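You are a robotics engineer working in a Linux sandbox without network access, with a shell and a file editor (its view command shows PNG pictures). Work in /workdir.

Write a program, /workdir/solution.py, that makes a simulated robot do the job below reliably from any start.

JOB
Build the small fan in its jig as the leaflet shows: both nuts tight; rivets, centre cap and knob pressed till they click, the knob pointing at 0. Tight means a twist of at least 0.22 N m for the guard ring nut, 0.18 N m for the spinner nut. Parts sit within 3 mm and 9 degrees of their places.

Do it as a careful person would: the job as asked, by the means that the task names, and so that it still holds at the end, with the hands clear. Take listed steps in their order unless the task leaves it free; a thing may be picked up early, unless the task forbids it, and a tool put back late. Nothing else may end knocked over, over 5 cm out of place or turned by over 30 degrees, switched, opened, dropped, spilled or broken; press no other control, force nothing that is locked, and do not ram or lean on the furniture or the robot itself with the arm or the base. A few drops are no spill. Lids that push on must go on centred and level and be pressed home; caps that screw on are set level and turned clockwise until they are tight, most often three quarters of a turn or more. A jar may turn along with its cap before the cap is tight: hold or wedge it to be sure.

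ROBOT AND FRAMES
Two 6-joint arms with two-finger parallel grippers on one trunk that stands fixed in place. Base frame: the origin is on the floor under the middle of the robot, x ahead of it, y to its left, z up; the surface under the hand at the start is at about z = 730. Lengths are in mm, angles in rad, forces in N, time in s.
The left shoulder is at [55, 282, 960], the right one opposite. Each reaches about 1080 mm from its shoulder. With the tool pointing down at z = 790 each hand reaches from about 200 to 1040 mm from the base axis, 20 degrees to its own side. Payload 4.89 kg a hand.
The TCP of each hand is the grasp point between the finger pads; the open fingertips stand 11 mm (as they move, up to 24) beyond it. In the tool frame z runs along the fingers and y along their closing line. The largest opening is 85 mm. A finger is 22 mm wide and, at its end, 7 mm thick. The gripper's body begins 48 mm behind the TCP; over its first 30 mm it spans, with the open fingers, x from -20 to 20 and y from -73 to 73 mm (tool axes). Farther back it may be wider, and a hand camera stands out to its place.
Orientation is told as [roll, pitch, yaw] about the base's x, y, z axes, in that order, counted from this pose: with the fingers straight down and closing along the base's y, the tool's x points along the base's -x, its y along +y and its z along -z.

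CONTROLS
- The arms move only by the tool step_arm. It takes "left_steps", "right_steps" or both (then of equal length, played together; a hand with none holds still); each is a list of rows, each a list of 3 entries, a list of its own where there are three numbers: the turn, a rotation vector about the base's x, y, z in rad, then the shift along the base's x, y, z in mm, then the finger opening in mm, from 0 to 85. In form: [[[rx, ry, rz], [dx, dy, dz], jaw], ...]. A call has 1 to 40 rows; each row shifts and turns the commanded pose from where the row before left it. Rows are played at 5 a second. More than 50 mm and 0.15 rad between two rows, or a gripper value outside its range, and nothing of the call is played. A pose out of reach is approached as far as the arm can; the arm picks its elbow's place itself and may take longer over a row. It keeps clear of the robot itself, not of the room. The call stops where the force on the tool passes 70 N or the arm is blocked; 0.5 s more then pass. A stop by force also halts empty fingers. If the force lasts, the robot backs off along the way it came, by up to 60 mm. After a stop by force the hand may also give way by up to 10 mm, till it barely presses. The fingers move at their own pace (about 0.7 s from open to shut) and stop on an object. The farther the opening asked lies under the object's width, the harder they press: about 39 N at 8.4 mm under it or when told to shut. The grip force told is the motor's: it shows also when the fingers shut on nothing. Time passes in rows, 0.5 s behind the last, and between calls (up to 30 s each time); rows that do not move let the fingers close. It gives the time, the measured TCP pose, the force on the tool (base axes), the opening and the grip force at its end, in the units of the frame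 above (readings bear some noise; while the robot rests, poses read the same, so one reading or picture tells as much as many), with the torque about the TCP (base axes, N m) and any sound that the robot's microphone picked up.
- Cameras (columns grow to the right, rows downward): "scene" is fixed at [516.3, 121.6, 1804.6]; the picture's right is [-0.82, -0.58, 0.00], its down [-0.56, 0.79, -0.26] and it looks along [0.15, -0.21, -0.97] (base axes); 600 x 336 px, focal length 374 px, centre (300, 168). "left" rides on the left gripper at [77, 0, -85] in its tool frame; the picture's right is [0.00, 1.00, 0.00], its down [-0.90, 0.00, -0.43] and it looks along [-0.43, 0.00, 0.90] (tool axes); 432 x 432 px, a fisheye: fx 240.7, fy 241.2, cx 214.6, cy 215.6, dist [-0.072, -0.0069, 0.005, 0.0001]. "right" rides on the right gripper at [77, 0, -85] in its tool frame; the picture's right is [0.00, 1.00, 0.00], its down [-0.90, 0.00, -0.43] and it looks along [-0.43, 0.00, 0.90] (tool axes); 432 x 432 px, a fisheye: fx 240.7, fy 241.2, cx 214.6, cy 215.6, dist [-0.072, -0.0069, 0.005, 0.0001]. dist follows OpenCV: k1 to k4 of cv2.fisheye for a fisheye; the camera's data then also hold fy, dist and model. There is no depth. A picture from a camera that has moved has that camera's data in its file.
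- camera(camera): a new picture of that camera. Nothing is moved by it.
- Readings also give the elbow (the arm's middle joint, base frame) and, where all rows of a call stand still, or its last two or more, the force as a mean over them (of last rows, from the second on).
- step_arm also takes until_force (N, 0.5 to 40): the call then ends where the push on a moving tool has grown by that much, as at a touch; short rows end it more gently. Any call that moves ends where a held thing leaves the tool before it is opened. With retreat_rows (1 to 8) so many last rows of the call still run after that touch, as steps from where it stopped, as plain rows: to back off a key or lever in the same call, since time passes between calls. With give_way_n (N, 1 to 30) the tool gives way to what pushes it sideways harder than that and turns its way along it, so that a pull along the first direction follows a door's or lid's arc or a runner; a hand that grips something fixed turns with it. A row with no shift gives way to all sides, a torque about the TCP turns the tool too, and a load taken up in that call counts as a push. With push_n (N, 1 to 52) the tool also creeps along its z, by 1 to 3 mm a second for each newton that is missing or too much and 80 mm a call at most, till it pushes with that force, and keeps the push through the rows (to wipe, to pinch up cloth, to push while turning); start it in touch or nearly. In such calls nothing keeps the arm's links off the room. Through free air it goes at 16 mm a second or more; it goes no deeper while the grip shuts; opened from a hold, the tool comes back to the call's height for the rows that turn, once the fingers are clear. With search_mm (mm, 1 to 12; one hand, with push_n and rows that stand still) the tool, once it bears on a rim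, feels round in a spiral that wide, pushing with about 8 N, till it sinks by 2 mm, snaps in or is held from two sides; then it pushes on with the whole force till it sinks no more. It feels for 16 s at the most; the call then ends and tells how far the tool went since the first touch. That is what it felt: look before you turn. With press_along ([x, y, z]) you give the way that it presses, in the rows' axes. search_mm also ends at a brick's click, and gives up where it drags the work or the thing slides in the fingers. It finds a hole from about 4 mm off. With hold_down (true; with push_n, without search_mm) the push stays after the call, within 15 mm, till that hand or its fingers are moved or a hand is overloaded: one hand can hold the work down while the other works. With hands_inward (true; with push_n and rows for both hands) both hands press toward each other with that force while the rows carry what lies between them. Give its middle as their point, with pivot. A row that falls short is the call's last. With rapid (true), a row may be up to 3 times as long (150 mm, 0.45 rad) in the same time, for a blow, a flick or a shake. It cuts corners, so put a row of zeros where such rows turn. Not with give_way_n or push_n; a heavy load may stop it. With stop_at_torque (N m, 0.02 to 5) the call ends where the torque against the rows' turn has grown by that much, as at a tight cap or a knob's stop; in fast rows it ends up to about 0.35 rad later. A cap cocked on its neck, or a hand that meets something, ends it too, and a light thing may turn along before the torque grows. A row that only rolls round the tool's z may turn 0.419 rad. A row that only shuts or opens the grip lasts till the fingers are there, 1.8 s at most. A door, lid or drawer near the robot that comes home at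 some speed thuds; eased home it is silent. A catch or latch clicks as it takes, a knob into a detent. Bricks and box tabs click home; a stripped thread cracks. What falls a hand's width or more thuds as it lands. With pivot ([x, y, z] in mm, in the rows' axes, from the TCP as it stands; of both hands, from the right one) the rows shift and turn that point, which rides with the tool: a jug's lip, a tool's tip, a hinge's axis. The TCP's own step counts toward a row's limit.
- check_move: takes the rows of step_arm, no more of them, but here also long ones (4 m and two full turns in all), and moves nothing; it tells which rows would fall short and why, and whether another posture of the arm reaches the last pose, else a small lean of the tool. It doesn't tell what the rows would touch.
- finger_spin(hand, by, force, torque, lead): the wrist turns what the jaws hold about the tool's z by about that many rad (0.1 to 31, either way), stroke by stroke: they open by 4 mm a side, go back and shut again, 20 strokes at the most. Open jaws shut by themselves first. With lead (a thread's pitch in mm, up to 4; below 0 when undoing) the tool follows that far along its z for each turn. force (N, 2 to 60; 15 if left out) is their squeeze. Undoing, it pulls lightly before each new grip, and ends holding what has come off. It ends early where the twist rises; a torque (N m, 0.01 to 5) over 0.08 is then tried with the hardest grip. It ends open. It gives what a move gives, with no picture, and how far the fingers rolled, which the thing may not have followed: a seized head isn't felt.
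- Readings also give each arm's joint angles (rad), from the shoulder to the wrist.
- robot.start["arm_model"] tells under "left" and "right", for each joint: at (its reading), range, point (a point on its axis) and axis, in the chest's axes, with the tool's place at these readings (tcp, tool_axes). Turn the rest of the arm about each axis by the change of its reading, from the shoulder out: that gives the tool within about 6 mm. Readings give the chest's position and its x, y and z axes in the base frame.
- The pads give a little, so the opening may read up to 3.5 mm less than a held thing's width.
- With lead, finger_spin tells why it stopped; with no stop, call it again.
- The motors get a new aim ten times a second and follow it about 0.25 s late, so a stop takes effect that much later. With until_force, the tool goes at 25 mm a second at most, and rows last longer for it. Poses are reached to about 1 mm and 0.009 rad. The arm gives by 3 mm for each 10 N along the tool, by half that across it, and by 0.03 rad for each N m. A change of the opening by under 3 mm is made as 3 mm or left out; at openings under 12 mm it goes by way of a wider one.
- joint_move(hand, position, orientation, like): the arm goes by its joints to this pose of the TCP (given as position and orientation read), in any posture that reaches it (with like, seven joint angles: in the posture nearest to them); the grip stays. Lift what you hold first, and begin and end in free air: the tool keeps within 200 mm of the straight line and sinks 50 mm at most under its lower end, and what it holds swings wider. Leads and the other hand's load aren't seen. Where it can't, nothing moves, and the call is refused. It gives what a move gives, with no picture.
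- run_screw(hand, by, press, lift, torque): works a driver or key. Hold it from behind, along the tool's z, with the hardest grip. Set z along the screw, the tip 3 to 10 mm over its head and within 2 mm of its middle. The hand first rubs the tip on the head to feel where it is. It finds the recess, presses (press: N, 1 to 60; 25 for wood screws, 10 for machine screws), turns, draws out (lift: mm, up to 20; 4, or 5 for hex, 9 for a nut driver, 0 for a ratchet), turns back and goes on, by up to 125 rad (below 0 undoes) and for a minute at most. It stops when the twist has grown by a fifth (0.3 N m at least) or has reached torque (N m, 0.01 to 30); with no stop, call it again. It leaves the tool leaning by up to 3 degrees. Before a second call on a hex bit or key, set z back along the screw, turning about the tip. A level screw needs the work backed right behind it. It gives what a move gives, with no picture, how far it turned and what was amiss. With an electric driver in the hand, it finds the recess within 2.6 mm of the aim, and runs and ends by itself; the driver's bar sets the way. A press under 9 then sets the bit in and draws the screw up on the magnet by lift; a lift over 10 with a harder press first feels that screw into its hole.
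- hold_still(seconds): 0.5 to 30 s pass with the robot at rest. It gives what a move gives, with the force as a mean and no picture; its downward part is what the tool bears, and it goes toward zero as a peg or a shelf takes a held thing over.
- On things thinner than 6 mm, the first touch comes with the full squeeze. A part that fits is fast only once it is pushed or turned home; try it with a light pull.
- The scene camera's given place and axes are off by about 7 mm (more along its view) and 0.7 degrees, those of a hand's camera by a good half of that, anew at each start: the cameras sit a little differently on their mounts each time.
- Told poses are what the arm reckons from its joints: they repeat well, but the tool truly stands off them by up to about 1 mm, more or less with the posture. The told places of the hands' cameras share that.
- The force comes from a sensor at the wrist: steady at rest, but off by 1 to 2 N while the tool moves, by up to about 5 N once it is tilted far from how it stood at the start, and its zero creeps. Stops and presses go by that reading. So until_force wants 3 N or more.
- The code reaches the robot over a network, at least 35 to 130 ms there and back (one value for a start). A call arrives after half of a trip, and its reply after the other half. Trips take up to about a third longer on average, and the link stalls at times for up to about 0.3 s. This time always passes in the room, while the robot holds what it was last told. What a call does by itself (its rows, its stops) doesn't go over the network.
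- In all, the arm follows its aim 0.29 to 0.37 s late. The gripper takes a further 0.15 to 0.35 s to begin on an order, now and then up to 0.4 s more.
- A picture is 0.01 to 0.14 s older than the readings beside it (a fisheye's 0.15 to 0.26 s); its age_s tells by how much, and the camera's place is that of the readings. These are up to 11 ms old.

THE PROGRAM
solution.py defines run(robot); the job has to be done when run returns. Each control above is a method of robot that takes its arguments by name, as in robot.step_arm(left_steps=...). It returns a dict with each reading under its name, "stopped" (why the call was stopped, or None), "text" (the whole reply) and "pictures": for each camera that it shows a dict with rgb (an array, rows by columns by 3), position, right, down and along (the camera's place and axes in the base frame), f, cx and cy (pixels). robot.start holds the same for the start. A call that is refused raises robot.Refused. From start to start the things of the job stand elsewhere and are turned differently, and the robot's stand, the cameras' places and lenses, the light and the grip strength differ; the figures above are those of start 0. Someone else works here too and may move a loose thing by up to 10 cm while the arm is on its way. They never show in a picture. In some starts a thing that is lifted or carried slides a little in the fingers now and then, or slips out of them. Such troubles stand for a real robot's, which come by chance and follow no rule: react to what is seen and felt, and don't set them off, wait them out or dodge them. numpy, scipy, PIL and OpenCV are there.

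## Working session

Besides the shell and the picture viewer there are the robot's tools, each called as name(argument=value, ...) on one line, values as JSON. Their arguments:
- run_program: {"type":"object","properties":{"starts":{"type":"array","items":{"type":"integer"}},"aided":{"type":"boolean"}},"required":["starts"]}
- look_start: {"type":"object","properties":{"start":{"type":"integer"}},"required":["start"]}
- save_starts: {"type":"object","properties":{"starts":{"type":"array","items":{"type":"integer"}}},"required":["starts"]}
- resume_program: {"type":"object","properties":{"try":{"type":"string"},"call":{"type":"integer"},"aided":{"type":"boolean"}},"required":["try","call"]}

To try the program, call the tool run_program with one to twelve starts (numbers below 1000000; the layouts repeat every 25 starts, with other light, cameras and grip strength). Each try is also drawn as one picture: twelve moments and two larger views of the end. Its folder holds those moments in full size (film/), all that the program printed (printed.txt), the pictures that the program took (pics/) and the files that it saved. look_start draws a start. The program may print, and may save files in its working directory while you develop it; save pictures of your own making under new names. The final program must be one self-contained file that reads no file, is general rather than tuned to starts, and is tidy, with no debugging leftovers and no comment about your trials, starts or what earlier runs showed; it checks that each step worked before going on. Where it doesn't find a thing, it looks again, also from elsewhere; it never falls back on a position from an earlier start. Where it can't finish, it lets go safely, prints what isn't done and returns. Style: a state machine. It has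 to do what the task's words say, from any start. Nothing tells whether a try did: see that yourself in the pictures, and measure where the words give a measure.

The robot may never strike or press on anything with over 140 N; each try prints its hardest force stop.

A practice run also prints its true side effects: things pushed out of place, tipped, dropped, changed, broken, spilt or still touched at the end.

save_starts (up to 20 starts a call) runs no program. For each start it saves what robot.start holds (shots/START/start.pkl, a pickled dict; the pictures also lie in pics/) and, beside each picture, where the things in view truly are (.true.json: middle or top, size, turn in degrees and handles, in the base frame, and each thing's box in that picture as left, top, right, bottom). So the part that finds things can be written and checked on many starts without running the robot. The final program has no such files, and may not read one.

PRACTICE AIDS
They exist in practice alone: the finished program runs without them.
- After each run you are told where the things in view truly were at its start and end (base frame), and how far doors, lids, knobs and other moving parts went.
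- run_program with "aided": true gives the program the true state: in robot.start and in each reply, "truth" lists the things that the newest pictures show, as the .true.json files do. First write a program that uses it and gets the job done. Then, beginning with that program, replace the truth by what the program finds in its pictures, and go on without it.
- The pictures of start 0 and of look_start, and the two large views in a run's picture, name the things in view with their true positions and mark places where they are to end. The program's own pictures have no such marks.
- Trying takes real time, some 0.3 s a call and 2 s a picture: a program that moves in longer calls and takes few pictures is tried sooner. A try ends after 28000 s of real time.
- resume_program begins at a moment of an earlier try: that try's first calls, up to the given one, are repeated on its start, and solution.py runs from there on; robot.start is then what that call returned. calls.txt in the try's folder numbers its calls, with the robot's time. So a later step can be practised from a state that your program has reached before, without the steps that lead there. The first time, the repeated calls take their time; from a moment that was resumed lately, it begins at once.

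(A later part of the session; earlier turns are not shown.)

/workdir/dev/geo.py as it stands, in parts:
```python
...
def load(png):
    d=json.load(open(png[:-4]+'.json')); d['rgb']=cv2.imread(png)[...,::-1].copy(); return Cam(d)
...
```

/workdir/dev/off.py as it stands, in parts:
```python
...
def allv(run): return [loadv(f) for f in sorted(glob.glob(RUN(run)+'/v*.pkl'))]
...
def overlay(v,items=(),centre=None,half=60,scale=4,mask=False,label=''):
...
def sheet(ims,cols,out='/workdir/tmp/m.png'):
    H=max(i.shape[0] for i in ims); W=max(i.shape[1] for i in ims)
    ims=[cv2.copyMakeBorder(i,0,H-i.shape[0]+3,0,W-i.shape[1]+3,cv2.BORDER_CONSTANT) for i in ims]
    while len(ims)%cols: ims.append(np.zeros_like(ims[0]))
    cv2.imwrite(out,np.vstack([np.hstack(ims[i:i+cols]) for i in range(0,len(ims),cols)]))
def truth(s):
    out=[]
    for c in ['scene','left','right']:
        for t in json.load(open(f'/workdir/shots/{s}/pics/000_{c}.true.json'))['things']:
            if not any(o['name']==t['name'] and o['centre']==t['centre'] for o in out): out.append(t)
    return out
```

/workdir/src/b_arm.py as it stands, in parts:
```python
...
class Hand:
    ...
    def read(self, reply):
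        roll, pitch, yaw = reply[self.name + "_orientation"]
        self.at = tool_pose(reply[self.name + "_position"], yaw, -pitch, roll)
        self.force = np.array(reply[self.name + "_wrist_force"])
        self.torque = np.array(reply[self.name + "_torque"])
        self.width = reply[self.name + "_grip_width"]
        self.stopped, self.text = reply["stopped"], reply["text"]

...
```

```bash
cd /workdir && cat src/c_vision.py src/d_jig.py
```

```text
# ---------------------------------------------------------------- pictures and edge fitting

Edge = namedtuple("Edge", "feature points outward along")
LEAST_STEP = {"light": 0.18, "dark": 0.18, "green": 0.07, "grey": 0.09, "lime": 0.07}


class View:
    """A fisheye picture with the pose of its camera and of the tool that carries it."""

    def __init__(self, picture, hand):
        self.rgb = picture["rgb"]
        self.focal = np.array([picture["f"], picture["fy"]])
        self.centre = np.array([picture["cx"], picture["cy"]])
        self.dist = np.array(picture["dist"])
        left, _, right = np.linalg.svd(np.array([picture["right"], picture["down"], picture["along"]]).T)
        self.told = pose(picture["position"], left @ right)
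        self.place(nudged(self.told, hand.mount))
        self.tool, self.opening = hand.at, hand.width
        colour = cv2.GaussianBlur(self.rgb.astype(np.float32), (0, 0), 0.6) + 6
        r, g, b = colour.transpose(2, 0, 1)
        total = r + g + b
        self.features = {"light": np.log(total), "dark": -np.log(total), "grey": 3 * (b - r) / total,
                         "green": 3 * (g - (r + b) / 2) / total, "lime": 3 * (g - r) / total}
        self.free = self.unhidden()

    def place(self, camera):
        self.camera, self.eye = camera, camera[:3, 3]

    def project(self, points, camera=None):
        camera = self.camera if camera is None else camera
        q = (np.asarray(points, float) - camera[:3, 3]) @ camera[:3, :3]
        off = np.hypot(q[..., 0], q[..., 1]) + 1e-9
        angle = np.arctan2(off, q[..., 2])
        bent = angle * (1 + angle ** 2 * np.polyval(self.dist[::-1], np.minimum(angle, 1.4) ** 2))
        return q[..., :2] * (bent / off)[..., None] * self.focal + self.centre

    def unhidden(self):
        """1 where the picture shows the room: inside the lens's circle and not behind the fingers."""
        height, width = self.rgb.shape[:2]
        free = np.zeros((height, width), np.uint8)
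        cv2.circle(free, tuple(int(v) for v in self.centre), 232, 1, -1)
        tip, half = fingertip(self.opening), self.opening / 2
        blocks = [[(x, s * y, z) for x in (-deep, deep) for y in ys for z in zs]
                  for s in (-1, 1) for deep, ys, zs in (
                      (12, (half - 0.5, half + 8.5), (tip + 0.5, tip - 38)),
                      (11, (half + 2, half + 15), (tip - 16, tip - 38)),
                      (15, (half + 2, half + 25), (tip - 34, tip - 60)),
                      (20, (0, half + 33), (-52, -84)))]
        for block in blocks:
            outline = cv2.convexHull(self.project(apply(self.tool, block)).astype(np.float32))
            cv2.fillConvexPoly(free, np.round(outline).astype(np.int32), 0)
        return cv2.erode(free, np.ones((5, 5), np.uint8), borderValue=0)

    def sample(self, feature, pixels):
        return map_coordinates(self.features[feature], [pixels[..., 1], pixels[..., 0]], order=1, mode="nearest")

    def shows(self, pixels):
        return map_coordinates(self.free, [pixels[..., 1], pixels[..., 0]], order=0, cval=0) > 0

    def normals(self, T, edge):
        """The edge's pixels, and unit vectors across it that point to the outside."""
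        pixels = self.project(apply(T, edge.points))
        along = unit(self.project(apply(T, edge.points + 0.1 * edge.along)) - pixels)
        across = along[:, ::-1] * [1, -1]
        outward = self.project(apply(T, edge.points + 0.1 * edge.outward)) - pixels
        return pixels, across * np.sign(np.sum(across * outward, 1))[:, None]

    def seek(self, T, edge, reach, offset=0.0):
        """Where the feature falls most steeply across the edge, within reach pixels of it."""
        pixels, across = self.normals(T, edge)
        pixels = pixels + offset
        steps = np.arange(-reach - 1, reach + 1.01, 0.25)
        values = self.sample(edge.feature, pixels[:, None] + steps[:, None] * across[:, None])
        fall, steps = values[:, :-6] - values[:, 6:], steps[3:-3]
        best = np.argmax(fall * np.exp(-0.5 * (steps / (1.5 * reach)) ** 2), 1)
        peak = fall[np.arange(len(best)), best]
        weight = np.clip(fall - 0.6 * peak[:, None], 0, None) * (np.abs(steps - steps[best][:, None]) <= 1.5)
        found = pixels + across * (weight @ steps / (weight.sum(1) + 1e-9))[:, None]
        seen = self.shows(pixels) & self.shows(found)
        good = seen & (peak > LEAST_STEP[edge.feature]) & (best > 0) & (best < len(steps) - 1)
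        return found, across, good, seen

    def response(self, T, edges, offsets):
        """How well the picture bears out the edges (0 to 1), for each of the pixel offsets."""
        total, count = np.zeros(len(offsets)), 0
        for edge in edges:
            pixels, across = self.normals(T, edge)
            at = pixels[None] + offsets[:, None]
            fall = self.sample(edge.feature, at - 1.2 * across) - self.sample(edge.feature, at + 1.2 * across)
            total += (np.clip(fall / (3 * LEAST_STEP[edge.feature]), -0.3, 1) * self.shows(at)).sum(1)
            count += self.shows(pixels).sum()
        return total / max(count, 12)

    def best_offset(self, T, edges, reach):
        steps = np.arange(-reach, reach + 0.1, 1.0)
        offsets = np.stack(np.meshgrid(steps, steps), -1).reshape(-1, 2)
        return offsets[np.argmax(self.response(T, edges, offsets))]

    def plan(self, T, half, cell, features):
        """The features on the plane z = 0 of T as square maps (first index x), and where they are seen."""
        steps = np.arange(-half, half + 0.01, cell)
        x, y = np.meshgrid(steps, steps, indexing="ij")
        points = apply(T, np.stack([x, y, 0 * x], -1))
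        pixels = self.project(points)
        return [self.sample(name, pixels) for name in features], self.shows(pixels), points


def circle(feature, centre, radius, count, inward=False):
    """A level circle whose inside (or, with inward, whose outside) is rich in the feature."""
    angles = (np.arange(count) + 0.5) * 2 * np.pi / count
    radial = heading(angles)
    return Edge(feature, centre + radius * radial, -radial if inward else radial, heading(angles + np.pi / 2))


def segment(feature, start, end, outward, count):
    start, end = np.array(start, float), np.array(end, float)
    share = (np.arange(count)[:, None] + 0.5) / count
    return Edge(feature, start + share * (end - start), np.tile(np.array(outward, float), (count, 1)),
                np.tile(unit(end - start), (count, 1)))


def subset(edge, keep):
    return Edge(edge.feature, edge.points[keep], edge.outward[keep], edge.along[keep])


def joined(edges):
    """One edge for each feature."""
    names = sorted({edge.feature for edge in edges})
    return [Edge(name, *(np.vstack([edge[k] for edge in edges if edge.feature == name]) for k in (1, 2, 3)))
            for name in names]


def repeated(edges, times):
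    """The edges at each of `times` equal turns about z."""
    turns = [turn([0, 0, 2 * np.pi * k / times]) for k in range(times)]
    return [Edge(edge.feature, *(part @ R.T for part in edge[1:])) for R in turns for edge in edges]


def drum(feature, radius, bottom, top, eye, count=48):
    """The outline of an upright cylinder as seen from the eye."""
    edges = []
    for z, face_seen in ((top, eye[2] > top), (bottom, eye[2] < bottom)):
        rim = circle(feature, UP * z, radius, count)
        wall_seen = np.sum(rim.outward * (eye - rim.points), 1) > 0
        outward = rim.outward if face_seen else rim.outward * 0 + UP * np.sign(z - (top + bottom) / 2)
        edges.append(subset(rim._replace(outward=outward), wall_seen != face_seen))
    away = np.hypot(eye[0], eye[1])
    if away > 1.5 * radius:
        for sign in (-1, 1):
            side = heading(np.arctan2(eye[1], eye[0]) + sign * np.arccos(radius / away))
            points = max(2, int(count * (top - bottom) / (2 * np.pi * radius) * away / np.linalg.norm(eye)))
            edges.append(segment(feature, side * radius + UP * bottom, side * radius + UP * top, side, points))
    return edges


def solve(misses, sigma, start, scale):
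    """Robust Gauss-Newton: the parameters that make the misses (pixels) small, given their priors."""
    x, sigma = np.array(start, float), np.asarray(sigma, float)
    for _ in range(3):
        miss = misses(x)
        slope = np.stack([(misses(x + 1e-3 * step) - miss) / 1e-3 for step in np.diag(sigma)], 1)
        weight = 1 / (1 + (miss / scale) ** 2) / 0.6 ** 2
        normal = slope.T @ (slope * weight[:, None]) + np.eye(len(x))
        x = x - sigma * np.linalg.solve(normal, slope.T @ (weight * miss) + x / sigma)
    return x


def fit(views, shape, guess, sigma, reaches=(4, 3, 2, 1.5), search=0):
    """The pose near the guess at which the shape's edges lie on those of the views, and the share that does.

    shape(eye) gives the edges that are seen from a place in the shape's frame.  With search, each
    view is first scanned that many pixels around the guess.
    """
    x, share = np.zeros(6), 0.0
    for number, reach in enumerate(reaches):
        T, sought, seen_count = nudged(guess, x), [], 0
        for view in views:
            edges = joined(shape(apply(inverse(T), view.eye)))
            offset = view.best_offset(T, edges, search) if search and number == 0 else 0.0
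            for edge in edges:
                found, across, good, seen = view.seek(T, edge, reach, offset)
                sought.append((view, edge.points[good], found[good], across[good]))
                seen_count += seen.sum()

        def misses(step):
            moved = nudged(guess, step)
            return np.concatenate([np.sum((view.project(apply(moved, points)) - found) * across, 1)
                                   for view, points, found, across in sought])

        if sum(len(item[1]) for item in sought) < 8:
            return T, 0.0
        x = solve(misses, sigma, x, 0.3 * (reach + (search if number == 0 else 0)))
        share = np.sum(np.abs(misses(x)) < 0.9) / max(seen_count, 20)
    return nudged(guess, x), float(share)


def disc_mean(image, radius, inner=-1.0):
    """The mean of the map over a disc (or ring) around each cell; radii are in cells."""
    steps = np.arange(-int(radius), int(radius) + 1)
    away = np.hypot(*np.meshgrid(steps, steps))
    kernel = ((away <= radius) & (away > inner)).astype(np.float32)
    return cv2.filter2D(image.astype(np.float32), -1, kernel / kernel.sum(), borderType=cv2.BORDER_CONSTANT)


def peaks(score, spacing, least, most=4):
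    cells = np.argwhere((score == maximum_filter(score, spacing)) & (score > least))
    return sorted(map(tuple, cells), key=lambda cell: -score[cell])[:most]


# ---------------------------------------------------------------- the jig

BOARD_TOP, BOARD_X, BOARD_Y = 9.0, (-225.0, 115.0), 400.0
MOTOR_TOP, MOTOR_RADIUS = 83.0, 43.3
DIAL, DIAL_RADIUS = np.array([-168.0, 0.0, 45.7]), 32.2
POST_TOP, POST_CIRCLE = 125.0, 121.5
POST_ANGLES = np.pi / 4 + np.arange(4) * np.pi / 2
FIXTURES = [(0, 0, 46, MOTOR_TOP + 5), (0, 0, 12, 130), (-60, 0, 22, 50), (-100, 0, 36, 52), (-135, 0, 42, 50),
            (-168, 0, 44, 47), (-168, 0, 4, 58), (-168, -48, 12, 26), (-168, 48, 12, 26), (0, -48, 12, 28),
            (0, 48, 12, 28), *((*(POST_CIRCLE * heading(a)[:2]), 10, POST_TOP) for a in POST_ANGLES)]


def jig_shape(eye):
    holes = [circle("dark", heading(a) * POST_CIRCLE + UP * POST_TOP, 4.9, 12) for a in POST_ANGLES]
    return [circle("grey", UP * MOTOR_TOP, MOTOR_RADIUS, 48), circle("green", DIAL, DIAL_RADIUS, 48), *holes]


def spot_jig(view, table):
    """The jig's pose from one picture: a green dial in a white base, and the motor's face beside it."""
    middle = view.eye + [110, 0, 0]
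    (green, grey), seen, points = view.plan(pose([*middle[:2], table + DIAL[2]]), 330, 3.0, ("lime", "grey"))
    pale = np.clip(grey + 0.45, 0, 0.3) / 0.3 * seen
    leafy = np.clip(green / 0.15, 0, 1) * seen
    score = disc_mean(leafy, 9) * disc_mean(pale * (1 - leafy), 14, 11.5)
    best = (0.0, None)
    for cell in peaks(score, 15, 0.15):
        guesses = [pose([*points[cell][:2], table], yaw=yaw) @ pose(-DIAL * [1, 1, 0])
                   for yaw in np.arange(-0.6, 0.61, 0.03)]
        guess = max(guesses, key=lambda T: view.response(T, jig_shape(None), np.zeros((1, 2)))[0])
        T, share = fit([view], jig_shape, guess, [10, 10, 8, 0.01, 0.01, 0.05], (6, 4, 3, 2), search=5)
        best = max(best, (share, T), key=lambda item: item[0])
    return best[1] if best[0] > 0.45 else None


def calibrate(views_by_hand, jig):
    """Each camera's true seat on its hand, and the jig's pose, from pictures taken at different turns."""
    edges = joined(jig_shape(None))
    views = [(k, view) for k, group in enumerate(views_by_hand) for view in group]
    mount_sigma, jitter_sigma = [5, 5, 5, 0.01, 0.01, 0.01], [0.2, 0.2, 0.2, 0.0005, 0.0005, 0.0005]
    hands = len(views_by_hand)
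    sigma = np.r_[[20, 20, 10, 1e-4, 1e-4, 0.05], mount_sigma * hands, jitter_sigma * len(views)]
    x = np.zeros(len(sigma))

    def cameras(x):
        steps = x[6:].reshape(-1, 6)
        return [nudged(view.told, steps[k] + steps[hands + n]) for n, (k, view) in enumerate(views)]

    for number, reach in enumerate((5, 4, 3, 2, 1.5)):
        T, sought = nudged(jig, x[:6]), []
        for n, ((_, view), camera) in enumerate(zip(views, cameras(x))):
            view.place(camera)
            offset = view.best_offset(T, edges, 18) if number == 0 else 0.0
            for edge in edges:
                found, across, good, _ = view.seek(T, edge, reach, offset)
                sought.append((n, edge.points[good], found[good], across[good]))

        def misses(x):
            T, placed = nudged(jig, x[:6]), cameras(x)
            return np.concatenate([np.sum((views[n][1].project(apply(T, points), placed[n]) - found) * across, 1)
                                   for n, points, found, across in sought])

        x = solve(misses, sigma, x, 6.0 if number == 0 else 0.3 * reach)
    borne_out = np.sum(np.abs(misses(x)) < 0.7) / (len(views) * sum(len(edge.points) for edge in edges))
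    T = nudged(jig, x[:6])
    return x[6:6 + 6 * hands].reshape(-1, 6), pose(T[:3, 3], yaw=yaw_of(T)), borne_out
```

```bash
cd /workdir && cat src/g_cell.py dev/harness.py dev/off.py dev/e2.py build.sh
```

```text
# ---------------------------------------------------------------- the work cell

class Cell:
    """Both hands, the jig's pose and what stands in the way; moves through free air."""

    def __init__(self, robot):
        self.robot = robot
        self.left, self.right = Hand(robot, "left", robot.start), Hand(robot, "right", robot.start)
        self.jig = pose([800.0, -50.0, 730.0])
        self.stacks = {}

    def other(self, hand):
        return self.right if hand is self.left else self.left

    def in_jig(self, position, yaw=0.0):
        return self.jig @ pose(position, yaw=yaw)

    def ground(self, points, margin=0.0, without=()):
        """The height of whatever stands under each point, or within margin of it."""
        x, y, _ = apply(inverse(self.jig), points).T
        on_board = (x > BOARD_X[0] - margin) & (x < BOARD_X[1] + margin) & (np.abs(y) < BOARD_Y + margin)
        height = np.where(x > 170, np.maximum(110, 2 * (x - 170)), BOARD_TOP * on_board)
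        for cx, cy, radius, top in FIXTURES:
            height = np.maximum(height, top * (np.hypot(x - cx, y - cy) < radius + margin))
        height = height + self.jig[2, 3]
        for name, stack in self.stacks.items():
            for cx, cy, radius, top in stack if name not in without else ():
                height = np.maximum(height, top * (np.hypot(points[:, 0] - cx, points[:, 1] - cy) < radius + margin))
        return height

    def clearance(self, hand, T, opening, load=(), margin=3.0, without=()):
        """How far the hand, with the load's points (tool frame), is above everything."""
        points = apply(T, np.vstack([hull(round(opening)), np.reshape(load, (-1, 3))]))
        joints = hand.reach.solve(T)[3] - UP * 65
        return min(np.min(points[:, 2] - self.ground(points, margin, without)),
                   np.min(joints[:, 2] - self.ground(joints, 60.0, without)))

    def crossing(self, hand, goal):
        """Poses from where the hand is to the goal, turning the way that its last joint allows."""
        first, last = tool_angles(hand.aim), tool_angles(goal)
        short = wrap(last[0] - first[0])
        for swing in (short, short - np.sign(short) * 2 * np.pi):
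            change = np.r_[swing, last[1:] - first[1:]]
            count = int(max(2, distance(hand.aim, goal) / 25, np.abs(change).sum() / 0.1)) + 1
            path = [tool_pose(hand.aim[:3, 3] + s * (goal - hand.aim)[:3, 3], *(first + s * change))
                    for s in np.linspace(0, 1, count + 1)]
            if np.abs(np.diff([hand.reach.solve(T)[2] for T in path])).max() < 2.0:
                break
        return path

    def travel(self, hand, goal, load=(), rest=2):
        """Go up as far as is needed, across, and down to the goal."""
        path = self.crossing(hand, goal)
        lifts = np.array([max(0.0, 14.0 - self.clearance(hand, T, hand.width, load, 16.0)) for T in path])
        heights = np.array([T[2, 3] for T in path])
        needed = maximum_filter(heights + lifts, 5, mode="nearest")
        roof = np.minimum(np.maximum.accumulate(needed), np.maximum.accumulate(needed[::-1])[::-1])
        rows, last = [], hand.aim
        for T in [self.within_reach(hand, raised(T, lift)) for T, lift in zip(path, roof - heights)] + [goal]:
            rows += hand.line(T, 40.0, last)
            last = T
        if not hand.play(rows, rest):
            raise Setback(f"the {hand.name} hand was held up on its way")

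    def within_reach(self, hand, T):
        """The pose, shifted level toward or away from the shoulder till the arm reaches it."""
        inward = unit((hand.reach.base - T[:3, 3]) * [1, 1, 0])
        for _ in range(80):
            stretch, room, _, _ = hand.reach.solve(T)
            if stretch >= 2 and room >= 0:
                break
            T = shifted(T, inward * (3.0 if stretch < 2 else -3.0))
        return T

    def park(self, hand):
        place = tool_pose([520.0, 470.0 * hand.side, 1060.0])
        if distance(hand.aim, place) > 30:
            self.travel(hand, place, rest=0)

    def take(self, hand):
        """Make room for this hand."""
        self.park(self.other(hand))
        return hand

    def look(self, hand, target, away, yaw=0.0, lean=0.0):
        """A picture of the target from that far along the camera's axis, or from as near as is safe."""
        for further in np.arange(0, 200, 8):
            T = self.within_reach(hand, viewpoint(target, away + further, yaw, lean))
            if self.clearance(hand, T, hand.width, margin=12.0) > 10:
                break
        self.travel(hand, T)
        return hand.picture()

    def survey(self):
        """Find the jig, and with it the true seats of both cameras."""
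        hand = self.take(self.right)
        self.stacks["unknown"] = [(700.0, 0.0, 2000.0, 900.0)]
        for place in ([600, -60, 1040], [680, -60, 1070], [600, 40, 1070], [600, -180, 1070]):
            self.travel(hand, tool_pose(place))
            jig = spot_jig(hand.picture(), self.jig[2, 3])
            if jig is not None:
                break
        else:
            raise Setback("the jig is not in sight")
        self.jig = pose([*jig[:2, 3], self.jig[2, 3]], yaw=yaw_of(jig))
        self.stacks.pop("unknown")
        views = []
        for hand in (self.right, self.left):
            self.take(hand)
            views.append([])
            for place, yaw, lean in (([-75, 0, 250], 0, 0), ([-120, 0, 190], 0, 0.5), ([-80, 15, 210], 1.57, 0),
                                     ([-60, 0, 175], 0, -0.3), ([-80, -15, 210], -1.57, 0)):
                self.travel(hand, self.within_reach(hand, tool_pose(apply(self.jig, place), yaw, lean)))
                views[-1].append(hand.picture())
        mounts, jig, borne_out = calibrate(views, self.jig)
        if borne_out < 0.45:
            raise Setback("the pictures of the jig do not agree")
        (self.right.mount, self.left.mount), self.jig = mounts, jig


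def viewpoint(target, away, yaw, lean):
    """The tool's pose that has the target in the middle of its camera's picture."""
    axes = tool_pose([0, 0, 0], yaw, lean)[:3, :3]
    return pose(target - axes @ (CAMERA_PLACE + away * np.array([-0.43, 0.0, 0.903])), axes)


# ================= development harness (not part of the final program)
import pickle, os, sys, time as _time
np.set_printoptions(suppress=True, linewidth=200, precision=2)
LOG = open('log.txt', 'w', buffering=1)
def note(*a): print(*a, file=LOG)
class Spy:
    def __init__(s, robot, n=0): s.r = robot; s.n = n; s.start = robot.start; s.Refused = robot.Refused; s.truth = robot.start.get('truth'); s.last = robot.start; s.start.setdefault('arm_model', pickle.load(open('/workdir/shots/0/start.pkl','rb'))['arm_model'])
    def __getattr__(s, name):
        def call(**kw):
            r = getattr(s.r, name)(**kw); s.n += 1
            if 'truth' in r: s.truth = r['truth']
            if name == 'camera': note('#%d camera %s' % (s.n, kw['camera'])); return r
            if name == 'check_move': note('#%d check_move' % s.n, r['text'][:200]); return r
            s.last = r
            h = kw.get('hand') or ('left' if 'left_steps' in kw else 'right' if 'right_steps' in kw else getattr(s, 'h', 'right')); s.h = h
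            o = {k: (np.round(v, 2).tolist() if not isinstance(v, (str, bool)) else v) for k, v in kw.items() if not k.endswith('_steps') and k != 'hand'}
            rows = kw.get(h + '_steps'); d = '' if rows is None else '%dr d%s j%.0f' % (len(rows), np.round(np.sum([q[1] for q in rows], 0), 1).tolist(), rows[-1][2])
            extra = [l for l in r['text'].split('\n') if not l.startswith(('left_', 'right_', 'time', 'chest', 'left joints', 'right joints'))]
            f = lambda v: ','.join('%g' % x for x in v)
            note('#%d t%.0f %s %s %s %s-> %s o %s F %s T %s w %g/%.0f %s' % (s.n, r['time'], h[0].upper(), '' if name == 'step_arm' else name, d, o or '', f(r[h + '_position']), f(r[h + '_orientation']), f(r[h + '_wrist_force']), f(r[h + '_torque']), r[h + '_grip_width'], r[h + '_finger_force'], ' | '.join(extra)))
            return r
        return call
    def __getstate__(s): return {}
    def __setstate__(s, d): pass
_picture = Hand.picture
def _spy_picture(self):
    v = _picture(self); v.n = self.robot.n
    pickle.dump(dict(name=self.name, rgb=v.rgb, told=v.told, mount=self.mount, at=self.at, width=self.width, focal=v.focal, centre=v.centre, dist=v.dist, truth=self.robot.truth), open('v%04d.pkl' % v.n, 'wb'))
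    return v
Hand.picture = _spy_picture
def truth_of(robot, name): return [t for t in robot.truth if t['name'] == name]
"""offline helpers: loads the program's sources"""
import glob,pickle,types,json,sys
for f in sorted(glob.glob('/workdir/src/*.py')): exec(compile(open(f).read(),f,'exec'))
np.set_printoptions(suppress=True,linewidth=200,precision=2)
def RUN(n): return glob.glob('/workdir/runs/%03d_*'%n)[0] if isinstance(n,int) else n
def loadv(run,n=None,mount=None):
    f=run if n is None else RUN(run)+'/v%04d.pkl'%n
    d=pickle.load(open(f,'rb')); T=d['told']
    pic=dict(rgb=d['rgb'],f=d['focal'][0],fy=d['focal'][1],cx=d['centre'][0],cy=d['centre'][1],dist=d['dist'],right=T[:3,0],down=T[:3,1],along=T[:3,2],position=T[:3,3])
    v=View(pic,types.SimpleNamespace(mount=d['mount'] if mount is None else mount,at=d['at'],width=d['width'])); v.truth=d['truth']; v.name=d['name']; v.n=int(f[-8:-4]); return v
def allv(run): return [loadv(f) for f in sorted(glob.glob(RUN(run)+'/v*.pkl'))]
def startv(s,h):
    d=pickle.load(open(f'/workdir/shots/{s}/start.pkl','rb')); r,p,y=d[h+'_orientation']
    return View(d['pictures'][h],types.SimpleNamespace(mount=np.zeros(6),at=tool_pose(d[h+'_position'],y,-p,r),width=85))
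def overlay(v,items=(),centre=None,half=60,scale=4,mask=False,label=''):
    im=v.rgb[...,::-1].copy()
    if mask: im[v.free==0]=im[v.free==0]//2+np.array([90,0,90],np.uint8)
    im=cv2.resize(im,None,fx=scale,fy=scale,interpolation=cv2.INTER_CUBIC)
    for shape,T in items:
        for e in shape(apply(inverse(T),v.eye)):
            for p in v.project(apply(T,e.points)): cv2.circle(im,tuple(np.round(((p+.5)*scale-.5)*4).astype(int)),4,(0,0,255),-1,cv2.LINE_AA,2)
    if centre is not None:
        c=v.project(centre) if len(centre)==3 else np.array(centre); c=np.clip(c,half,431-half).astype(int)
        im=im[int((c[1]-half)*scale):int((c[1]+half)*scale),int((c[0]-half)*scale):int((c[0]+half)*scale)].copy()
    cv2.putText(im,'%s %s'%(getattr(v,'n',''),label),(4,14),0,0.5,(0,255,255),1,cv2.LINE_AA)
    return im
def grid(v,T,ax,hw,hh,res,step=5):
    u,w={'z':([0,-1,0],[-1,0,0]),'x':([0,-1,0],[0,0,-1]),'y':([1,0,0],[0,0,-1])}[ax]
    A,B=np.meshgrid(np.arange(-hw,hw+1e-6,res),np.arange(-hh,hh+1e-6,res))
    uv=v.project(apply(T,A[...,None]*np.array(u)+B[...,None]*np.array(w))).astype(np.float32)
    im=cv2.remap(v.rgb,uv[...,0],uv[...,1],cv2.INTER_CUBIC)[...,::-1].copy(); ov=im.copy()
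    for a in np.arange(-(hw//step)*step,hw+1,step): x=int(round((a+hw)/res)); cv2.line(ov,(x,0),(x,im.shape[0]),(255,255,0),1)
    for b in np.arange(-(hh//step)*step,hh+1,step): y=int(round((b+hh)/res)); cv2.line(ov,(0,y),(im.shape[1],y),(255,255,0),1)
    im=cv2.addWeighted(im,0.75,ov,0.25,0)
    for a in np.arange(-(hw//step)*step,hw+1,step): cv2.putText(im,'%g'%(a*sum(u)+0),(int((a+hw)/res)+2,12),0,0.4,(0,255,255),1)
    for b in np.arange(-(hh//step)*step,hh+1,step): cv2.putText(im,'%g'%(b*sum(w)+0),(2,int((b+hh)/res)-2),0,0.4,(0,255,255),1)
    return im
def sheet(ims,cols,out='/workdir/tmp/m.png'):
    H=max(i.shape[0] for i in ims); W=max(i.shape[1] for i in ims)
    ims=[cv2.copyMakeBorder(i,0,H-i.shape[0]+3,0,W-i.shape[1]+3,cv2.BORDER_CONSTANT) for i in ims]
    while len(ims)%cols: ims.append(np.zeros_like(ims[0]))
    cv2.imwrite(out,np.vstack([np.hstack(ims[i:i+cols]) for i in range(0,len(ims),cols)]))
def truth(s):
    out=[]
    for c in ['scene','left','right']:
        for t in json.load(open(f'/workdir/shots/{s}/pics/000_{c}.true.json'))['things']:
            if not any(o['name']==t['name'] and o['centre']==t['centre'] for o in out): out.append(t)
    return out
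def run(robot):
    robot=Spy(robot,32); c=Cell(robot); c.jig=pickle.load(open('/workdir/runs/008_start18/jig.pkl','rb')); c.right.mount=np.array([1.78,-.67,4.47,.00086,-.00051,-.00765]); c.left.mount=np.array([-4.99,-5.2,4.61,-.00345,.00173,.00065])
    h=c.left; P=lambda n,k=0:np.array(truth_of(c0,n)[k]['centre'],float)
    class c0: truth=pickle.load(open('/workdir/runs/008_start18/v0003.pkl','rb'))['truth']
    b=P('white guard basket'); c.stacks['b']=[(b[0],b[1],140,790)]
    for n in ('rotor hub','guard ring nut','spinner nut','dial knob','centre cap'): c.look(h,P(n),150,0,-0.3)
    def probe(h,xy,jaws):
        for j in jaws:
            h.grip(j); c.travel(h,tool_pose([*xy,739+fingertip(j)+16]))
            h.move(raised(h.aim,-26),stride=1.0,until_force=4); z=h.at[2,3]; f=h.force[2]
            h.read(robot.hold_still(seconds=0.6)); note('PROBE',h.name,j,h.width,z,f,h.at[2,3],h.force[2],'tip',h.at[2,3]+0.3*h.force[2]-739,fingertip(j))
            h.move(raised(h.at,20))
        h.grip(85)
    probe(h,apply(c.jig,[-150,195,0])[:2],(0,))
    h=c.take(c.right)
    g=P('green-rimmed grille'); c.stacks['g']=[(g[0],g[1],140,790)]
    c.look(h,g,220,0,-0.3); c.look(h,g,200,1.57,0.3)
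    c.look(h,apply(c.jig,[-175,-184,22]),150,0,-0.4); c.look(h,apply(c.jig,[-175,-262,22]),135,1.57,0.6)
    c.look(h,apply(c.jig,[-175,-356,22]),170,0,-0.3); c.look(h,apply(c.jig,[-175,-356,22]),170,1.57,0.2)
    for t in truth_of(c0,'push rivet'):
        if t['tilt']>45: c.look(h,np.array(t['centre'],float),150,0,-0.4)
    probe(h,apply(c.jig,[20,-105,0])[:2],(0,)); c.take(c.left); probe(c.left,apply(c.jig,[-155,205,0])[:2],(14,30,45,85))
#!/bin/bash
# build.sh [dev file]: without one, the plain program
cd /workdir
if [ -n "$1" ]; then cat src/*.py dev/harness.py $1 > solution.py; else cat src/*.py > solution.py; fi
python3 - <<'P'
import ast,builtins,symtable
s=open('/workdir/solution.py').read(); t=symtable.symtable(s,'s','exec')
known={x.get_name() for x in t.get_symbols() if x.is_assigned() or x.is_imported() or x.is_namespace()}|set(dir(builtins))
def walk(t):
    for x in t.get_symbols():
        if x.is_global() and x.is_referenced() and x.get_name() not in known: print('UNDEFINED',x.get_name(),'in',t.get_name())
    for c in t.get_children(): walk(c)
walk(t); print('built',s.count('\n'),'lines')
P
```

```bash
cd /workdir && cat > tmp/a.py <<'E'
exec(open('dev/off.py').read())
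vs={v.n:v for v in allv(10)}
print(sorted(vs))
T0=pickle.load(open('runs/008_start18/v0003.pkl','rb'))['truth']
for t in T0: print(t['name'],t['centre'],t.get('size'),t.get('yaw'),t.get('tilt'), [k for k in t if k not in('name','centre','size','yaw','tilt','box')])
P=lambda n,k=0:np.array([t for t in T0 if t['name']==n][k]['centre'],float)
ims=[overlay(vs[n],centre=P(nm),half=55,scale=4) for n,nm in ((34,'rotor hub'),(36,'guard ring nut'),(38,'spinner nut'),(40,'dial knob'),(42,'centre cap'))]
ims.append(overlay(vs[55],centre=(215,215),half=110,scale=2))
sheet(ims,3)
E
python3 tmp/a.py
```

```text
[34, 36, 38, 40, 42, 51, 53, 55, 57, 59, 61, 63, 65, 67]
white guard basket [718.0, 212.0, 764.0] [218.0, 218.0, 50.0] -90.0 0 ['foot_top_z']
rotor hub [576.0, 56.0, 748.0] [49.0, 49.0, 18.0] -42.0 0 ['foot_top_z']
rotor blade [544.0, -163.0, 752.0] [84.0, 56.0, 21.0] 0.0 0 ['foot_top_z']
rotor blade [544.0, -241.0, 752.0] [84.0, 56.0, 21.0] 0.0 0 ['foot_top_z']
rotor blade [544.0, -319.0, 752.0] [84.0, 56.0, 21.0] 0.0 0 ['foot_top_z']
green-rimmed grille [718.0, -328.0, 760.0] [218.0, 218.0, 43.0] -90.0 0 ['foot_top_z']
guard ring nut [489.0, 30.0, 745.0] [44.0, 44.0, 14.0] 82.0 23 ['foot_top_z']
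spinner nut [494.0, 185.0, 749.0] [42.0, 42.0, 21.0] -151.0 0 ['foot_top_z']
push rivet [458.0, -397.0, 737.0] [14.0, 14.0, 24.0] 47.0 91 ['foot_top_z']
push rivet [582.0, -372.0, 746.0] [14.0, 14.0, 24.0] -35.0 91 ['foot_top_z']
push rivet [508.0, -455.0, 746.0] [14.0, 14.0, 24.0] 148.0 91 ['foot_top_z']
push rivet [568.0, -436.0, 753.0] [14.0, 14.0, 24.0] -90.0 0 ['foot_top_z']
centre cap [560.0, 331.0, 747.0] [49.0, 49.0, 16.0] -132.0 0 ['foot_top_z']
dial knob [548.0, 247.0, 747.0] [32.0, 32.0, 16.0] -65.0 0 ['foot_top_z']
small fan body [634.0, -58.0, 800.0] [87.0, 254.0, 122.0] -90.0 0 ['foot_top_z']
fan jig board [663.0, -58.0, 792.0] [800.0, 340.0, 125.0] -90.0 0 ['foot_top_z']
```

View /workdir/tmp/m.png

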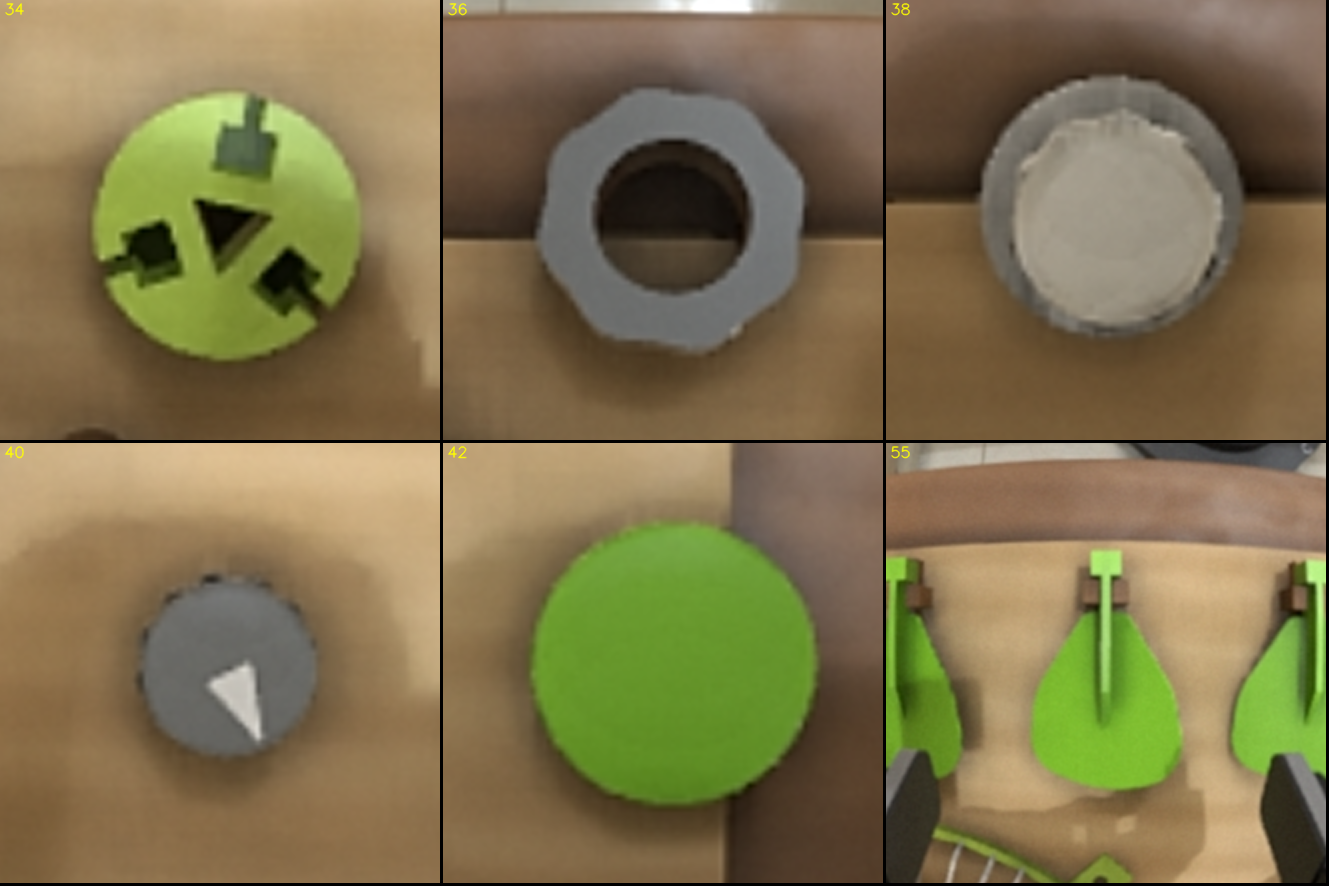

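```bash
cd /workdir && cat > tmp/a.py <<'E'
exec(open('dev/off.py').read())
vs={v.n:v for v in allv(10)}
ims=[overlay(vs[51],centre=(215,215),half=180,scale=1.8),overlay(vs[53],centre=(215,215),half=180,scale=1.8)]
ims+=[overlay(vs[57],centre=(215,215),half=108,scale=3),overlay(vs[61],centre=(215,215),half=108,scale=3)]
sheet(ims,2)
ims=[overlay(vs[n],centre=(215,215),half=36,scale=6) for n in (63,65,67)]
sheet(ims,3,'tmp/m2.png')
E
python3 tmp/a.py; grep -n "PROBE" runs/010*/log.txt
```

```text
15:PROBE left 0 0.0 763.0 1.2 763.0 0.8 tip 24.24000000000001 23.917110675220208
41:PROBE right 0 0.0 763.9 1.1 763.9 0.3 tip 24.99000000000001 23.917110675220208
49:PROBE left 14 13.9 763.3 1.1 763.3 0.9 tip 24.569999999999936 24.07707453779604
55:PROBE left 30 29.9 762.6 1.1 762.6 0.5 tip 23.75 23.275669038098037
61:PROBE left 45 45.2 760.9 0.9 760.9 0.0 tip 21.899999999999977 21.527493851140324
67:PROBE left 85 85.2 750.2 1.5 750.2 1.1 tip 11.530000000000086 10.974579129524185
```

View /workdir/tmp/m.png

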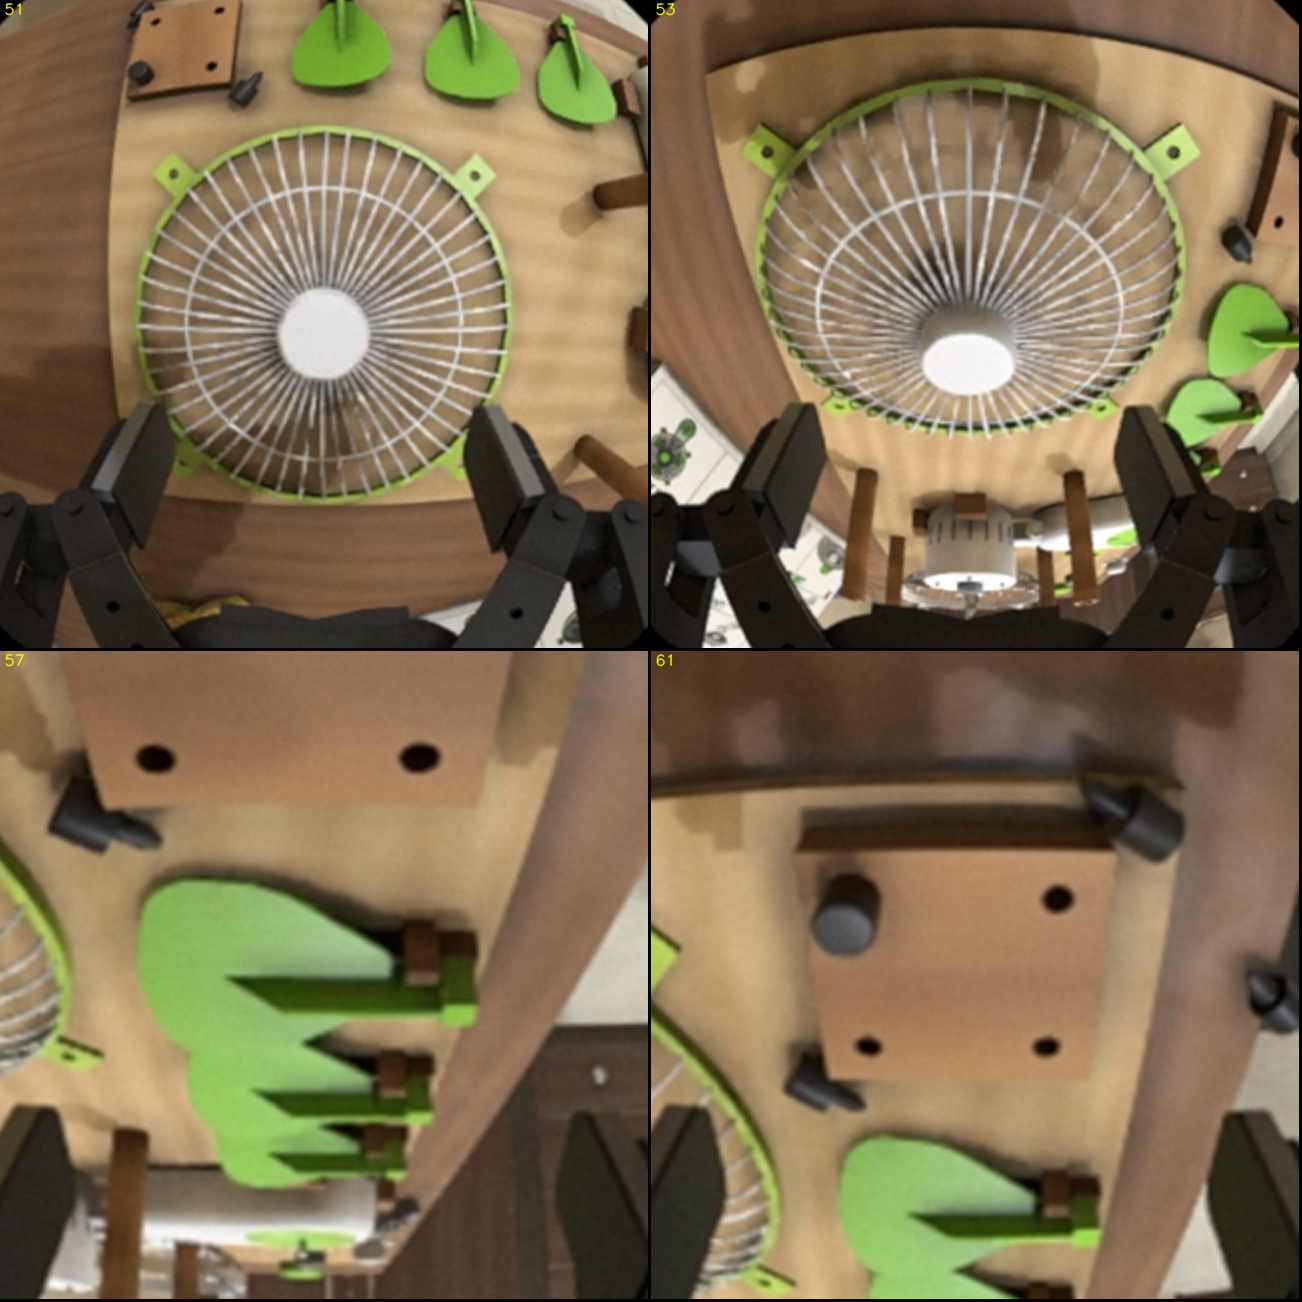

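View /workdir/tmp/m2.png

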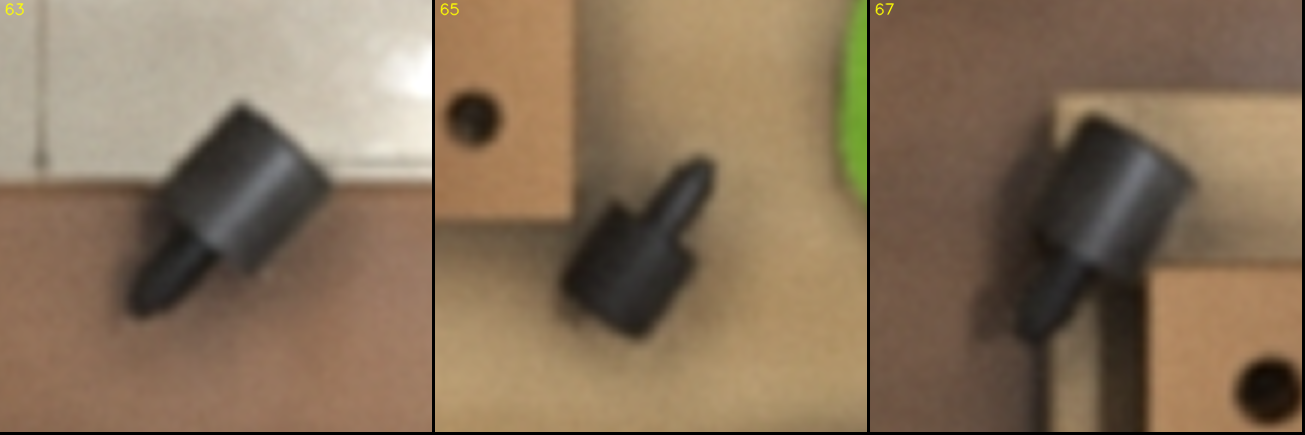

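```bash
cd /workdir && cat > tmp/a.py <<'E'
exec(open('dev/off.py').read())
ab={'white guard basket':'Bk','rotor hub':'Hub','green-rimmed grille':'Gr','guard ring nut':'Rn','spinner nut':'Sp','push rivet':'r','centre cap':'Cp','dial knob':'Kn'}
for s in range(25):
    T=truth(s); b=[t for t in T if t['name']=='small fan body'][0]['centre']; m=np.array([b[0]+83.5,b[1],730])
    out=[]
    for k in ab:
        for t in T:
            if t['name']==k:
                p=np.array(t['centre'])-m
                if k=='push rivet' and t['tilt']<3: out.append('r|'); continue
                out.append('%s(%d,%d%s%s%s)'%(ab[k],p[0],p[1],',z%d'%p[2] if k=='push rivet' or t['tilt']>2 else '',',y%d'%t['yaw'] if k in('push rivet','white guard basket','green-rimmed grille') else '',',t%d'%t['tilt'] if t['tilt']>2 else ''))
    print(s,'M(%d,%d)'%(m[0],m[1]),' '.join(out))
E
python3 tmp/a.py
```

```text
0 M(817,-58) Bk(0,270,y-90) Hub(-152,190) Gr(0,-270,y-90) Rn(-128,103) Sp(-236,288,z16,t18) r(-215,-347,z16,y52,t91) r| r(-167,-409,z9,y-57,t105) r| Cp(-167,407,z15,t18) Kn(-171,255)
1 M(767,-8) Bk(35,240,y86) Hub(-200,171) Gr(20,-357,y103) Rn(-169,100) Sp(-169,245) r| r| r(-221,-377,z16,y11,t91) r| Cp(-137,341) Kn(-198,309)
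2 M(867,-8) Bk(62,341,y180) Hub(-169,175) Gr(25,-340,y-86) Rn(-169,100) Sp(-236,328,z16,t17) r| r(-145,-312,z16,y85,t91) r(-237,-367,z7,y128,t91) r| Cp(-191,403,z16,t22) Kn(-119,329)
3 M(817,-8) Bk(28,292,y85) Hub(-236,131,z15,t15) Gr(31,-319,y16) Rn(-168,114) Sp(-169,245) r(-221,-334,z16,y9,t91) r| r(-214,-365,z16,y-97,t91) r| Cp(-204,352) Kn(-222,273)
4 M(817,-8) Bk(43,277,y-86) Hub(-136,179) Gr(20,-263,y-94) Rn(-207,176) Sp(-169,245) r| r| r(-179,-411,z7,y-60,t91) r| Cp(-158,404,z16,t21) Kn(-169,305)
5 M(767,-8) Bk(39,286,y98) Hub(-169,175) Gr(28,-342,y-99) Rn(-169,100) Sp(-169,245) r| r(-130,-310,z16,y-122,t91) r(-253,-329,z7,y68,t91) r| Cp(-176,385) Kn(-190,319)
6 M(767,-58) Bk(39,361,y-8) Hub(-138,215) Gr(0,-270,y-90) Rn(-169,100) Sp(-211,243) r(-204,-312,z16,y-141,t91) r| r(-242,-373,z7,y140,t91) r| Cp(-169,365) Kn(-169,305)
7 M(767,-58) Bk(11,374,y-74) Hub(-212,167) Gr(27,-300,y96) Rn(-169,100) Sp(-169,245) r(-206,-309,z16,y36,t91) r(-126,-335,z16,y117,t91) r(-218,-353,z16,y70,t92) r(-123,-371,z16,y151,t91) Cp(-230,356,z15,t19) Kn(-169,305)
8 M(717,-108) Bk(0,270,y-90) Hub(-233,249,z16,t17) Gr(25,-326,y174) Rn(-153,180) Sp(-169,245) r| r| r(-235,-367,z8,y-102,t100) r| Cp(-217,402,z14,t14) Kn(-143,304)
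9 M(817,-8) Bk(7,338,y-96) Hub(-216,177) Gr(0,-270,y-90) Rn(-83,120) Sp(-148,143) r(-198,-309,z16,y-164,t91) r| r(-215,-368,z16,y-106,t91) r| Cp(-214,398,z14,t16) Kn(-231,278,z14,t28)
10 M(717,-108) Bk(19,220,y-75) Hub(-169,175) Gr(0,-270,y-90) Rn(-169,100) Sp(-169,245) r| r| r| r| Cp(-169,365) Kn(-169,305)
11 M(817,-8) Bk(18,373,y-69) Hub(-222,163) Gr(0,-270,y-90) Rn(-57,-118) Sp(-231,244,z17,t22) r| r(-155,-311,z16,y89,t91) r(-228,-373,z10,y-164,t111) r| Cp(-196,376) Kn(-169,305)
12 M(767,-58) Bk(0,338,y0) Hub(-133,171) Gr(0,-270,y-90) Rn(-169,100) Sp(-221,219) r| r| r(-233,-337,z7,y166,t91) r| Cp(-173,408,z15,t17) Kn(-169,305)
13 M(817,-8) Bk(6,236,y95) Hub(-207,186) Gr(16,-321,y-80) Rn(-223,103) Sp(-212,260) r| r| r(-197,-434,z7,y-85,t91) r| Cp(-146,409,z15,t16) Kn(-234,324,z14,t24)
14 M(767,-8) Bk(17,251,y-170) Hub(-200,173) Gr(0,-270,y-90) Rn(-202,102) Sp(-169,245) r| r| r(-197,-411,z12,y-59,t180) r| Cp(-169,365) Kn(-169,305)
15 M(867,-8) Bk(24,296,y-177) Hub(-169,175) Gr(35,-363,z29,y164,t3) Rn(-138,111) Sp(-233,315,z17,t20) r(-191,-311,z16,y-176,t91) r| r| r| Cp(-145,344) Kn(-158,246)
16 M(817,-8) Bk(9,333,y-19) Hub(-79,132) Gr(4,-296,y-5) Rn(-182,111) Sp(-169,245) r| r| r| r| Cp(-218,396,z14,t15) Kn(-209,322)
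17 M(767,-8) Bk(10,334,y112) Hub(-216,174) Gr(0,-270,y-90) Rn(-232,261,z14,t19) Sp(-69,130) r(-221,-335,z16,y-44,t91) r(-123,-345,z16,y121,t91) r| r| Cp(-208,379) Kn(-169,305)
18 M(717,-58) Bk(0,270,y-90) Hub(-141,114) Gr(0,-270,y-90) Rn(-228,88,z15,t23) Sp(-223,243) r(-259,-339,z7,y47,t91) r(-135,-314,z16,y-35,t91) r(-209,-397,z16,y148,t91) r| Cp(-157,389) Kn(-169,305)
19 M(817,-8) Bk(0,270,y-90) Hub(-169,175) Gr(17,-375,z30,y173,t4) Rn(-169,100) Sp(-202,244) r(-246,-369,z7,y34,t91) r| r| r| Cp(-214,378) Kn(-141,259)
20 M(817,-108) Bk(17,191,y179) Hub(-169,175) Gr(12,-302,y89) Rn(-155,116) Sp(-169,245) r| r| r(-222,-369,z16,y56,t91) r| Cp(-169,382) Kn(-169,305)
21 M(867,-58) Bk(-3,359,y95) Hub(-218,223) Gr(29,-260,y-75) Rn(-169,100) Sp(-237,107,z16,t17) r(-265,-370,z7,y40,t91) r| r| r| Cp(-233,405,z13,t12) Kn(-153,295)
22 M(767,-58) Bk(-4,307,y98) Hub(-214,119) Gr(21,-285,y174) Rn(-137,108) Sp(-169,245) r| r| r(-224,-376,z16,y-86,t91) r| Cp(-211,391,z16,t20) Kn(-169,305)
23 M(767,-108) Bk(0,270,y-90) Hub(-169,175) Gr(29,-326,y-88) Rn(-217,87) Sp(-169,245) r| r(-110,-252,z16,y-32,t91) r(-165,-404,z11,y-120,t113) r| Cp(-202,391) Kn(-158,297)
24 M(867,-58) Bk(24,368,y108) Hub(-169,175) Gr(0,-270,y-90) Rn(-169,100) Sp(-190,239) r(-234,-317,z7,y162,t91) r| r| r| Cp(-202,410,z14,t17) Kn(-169,305)
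```

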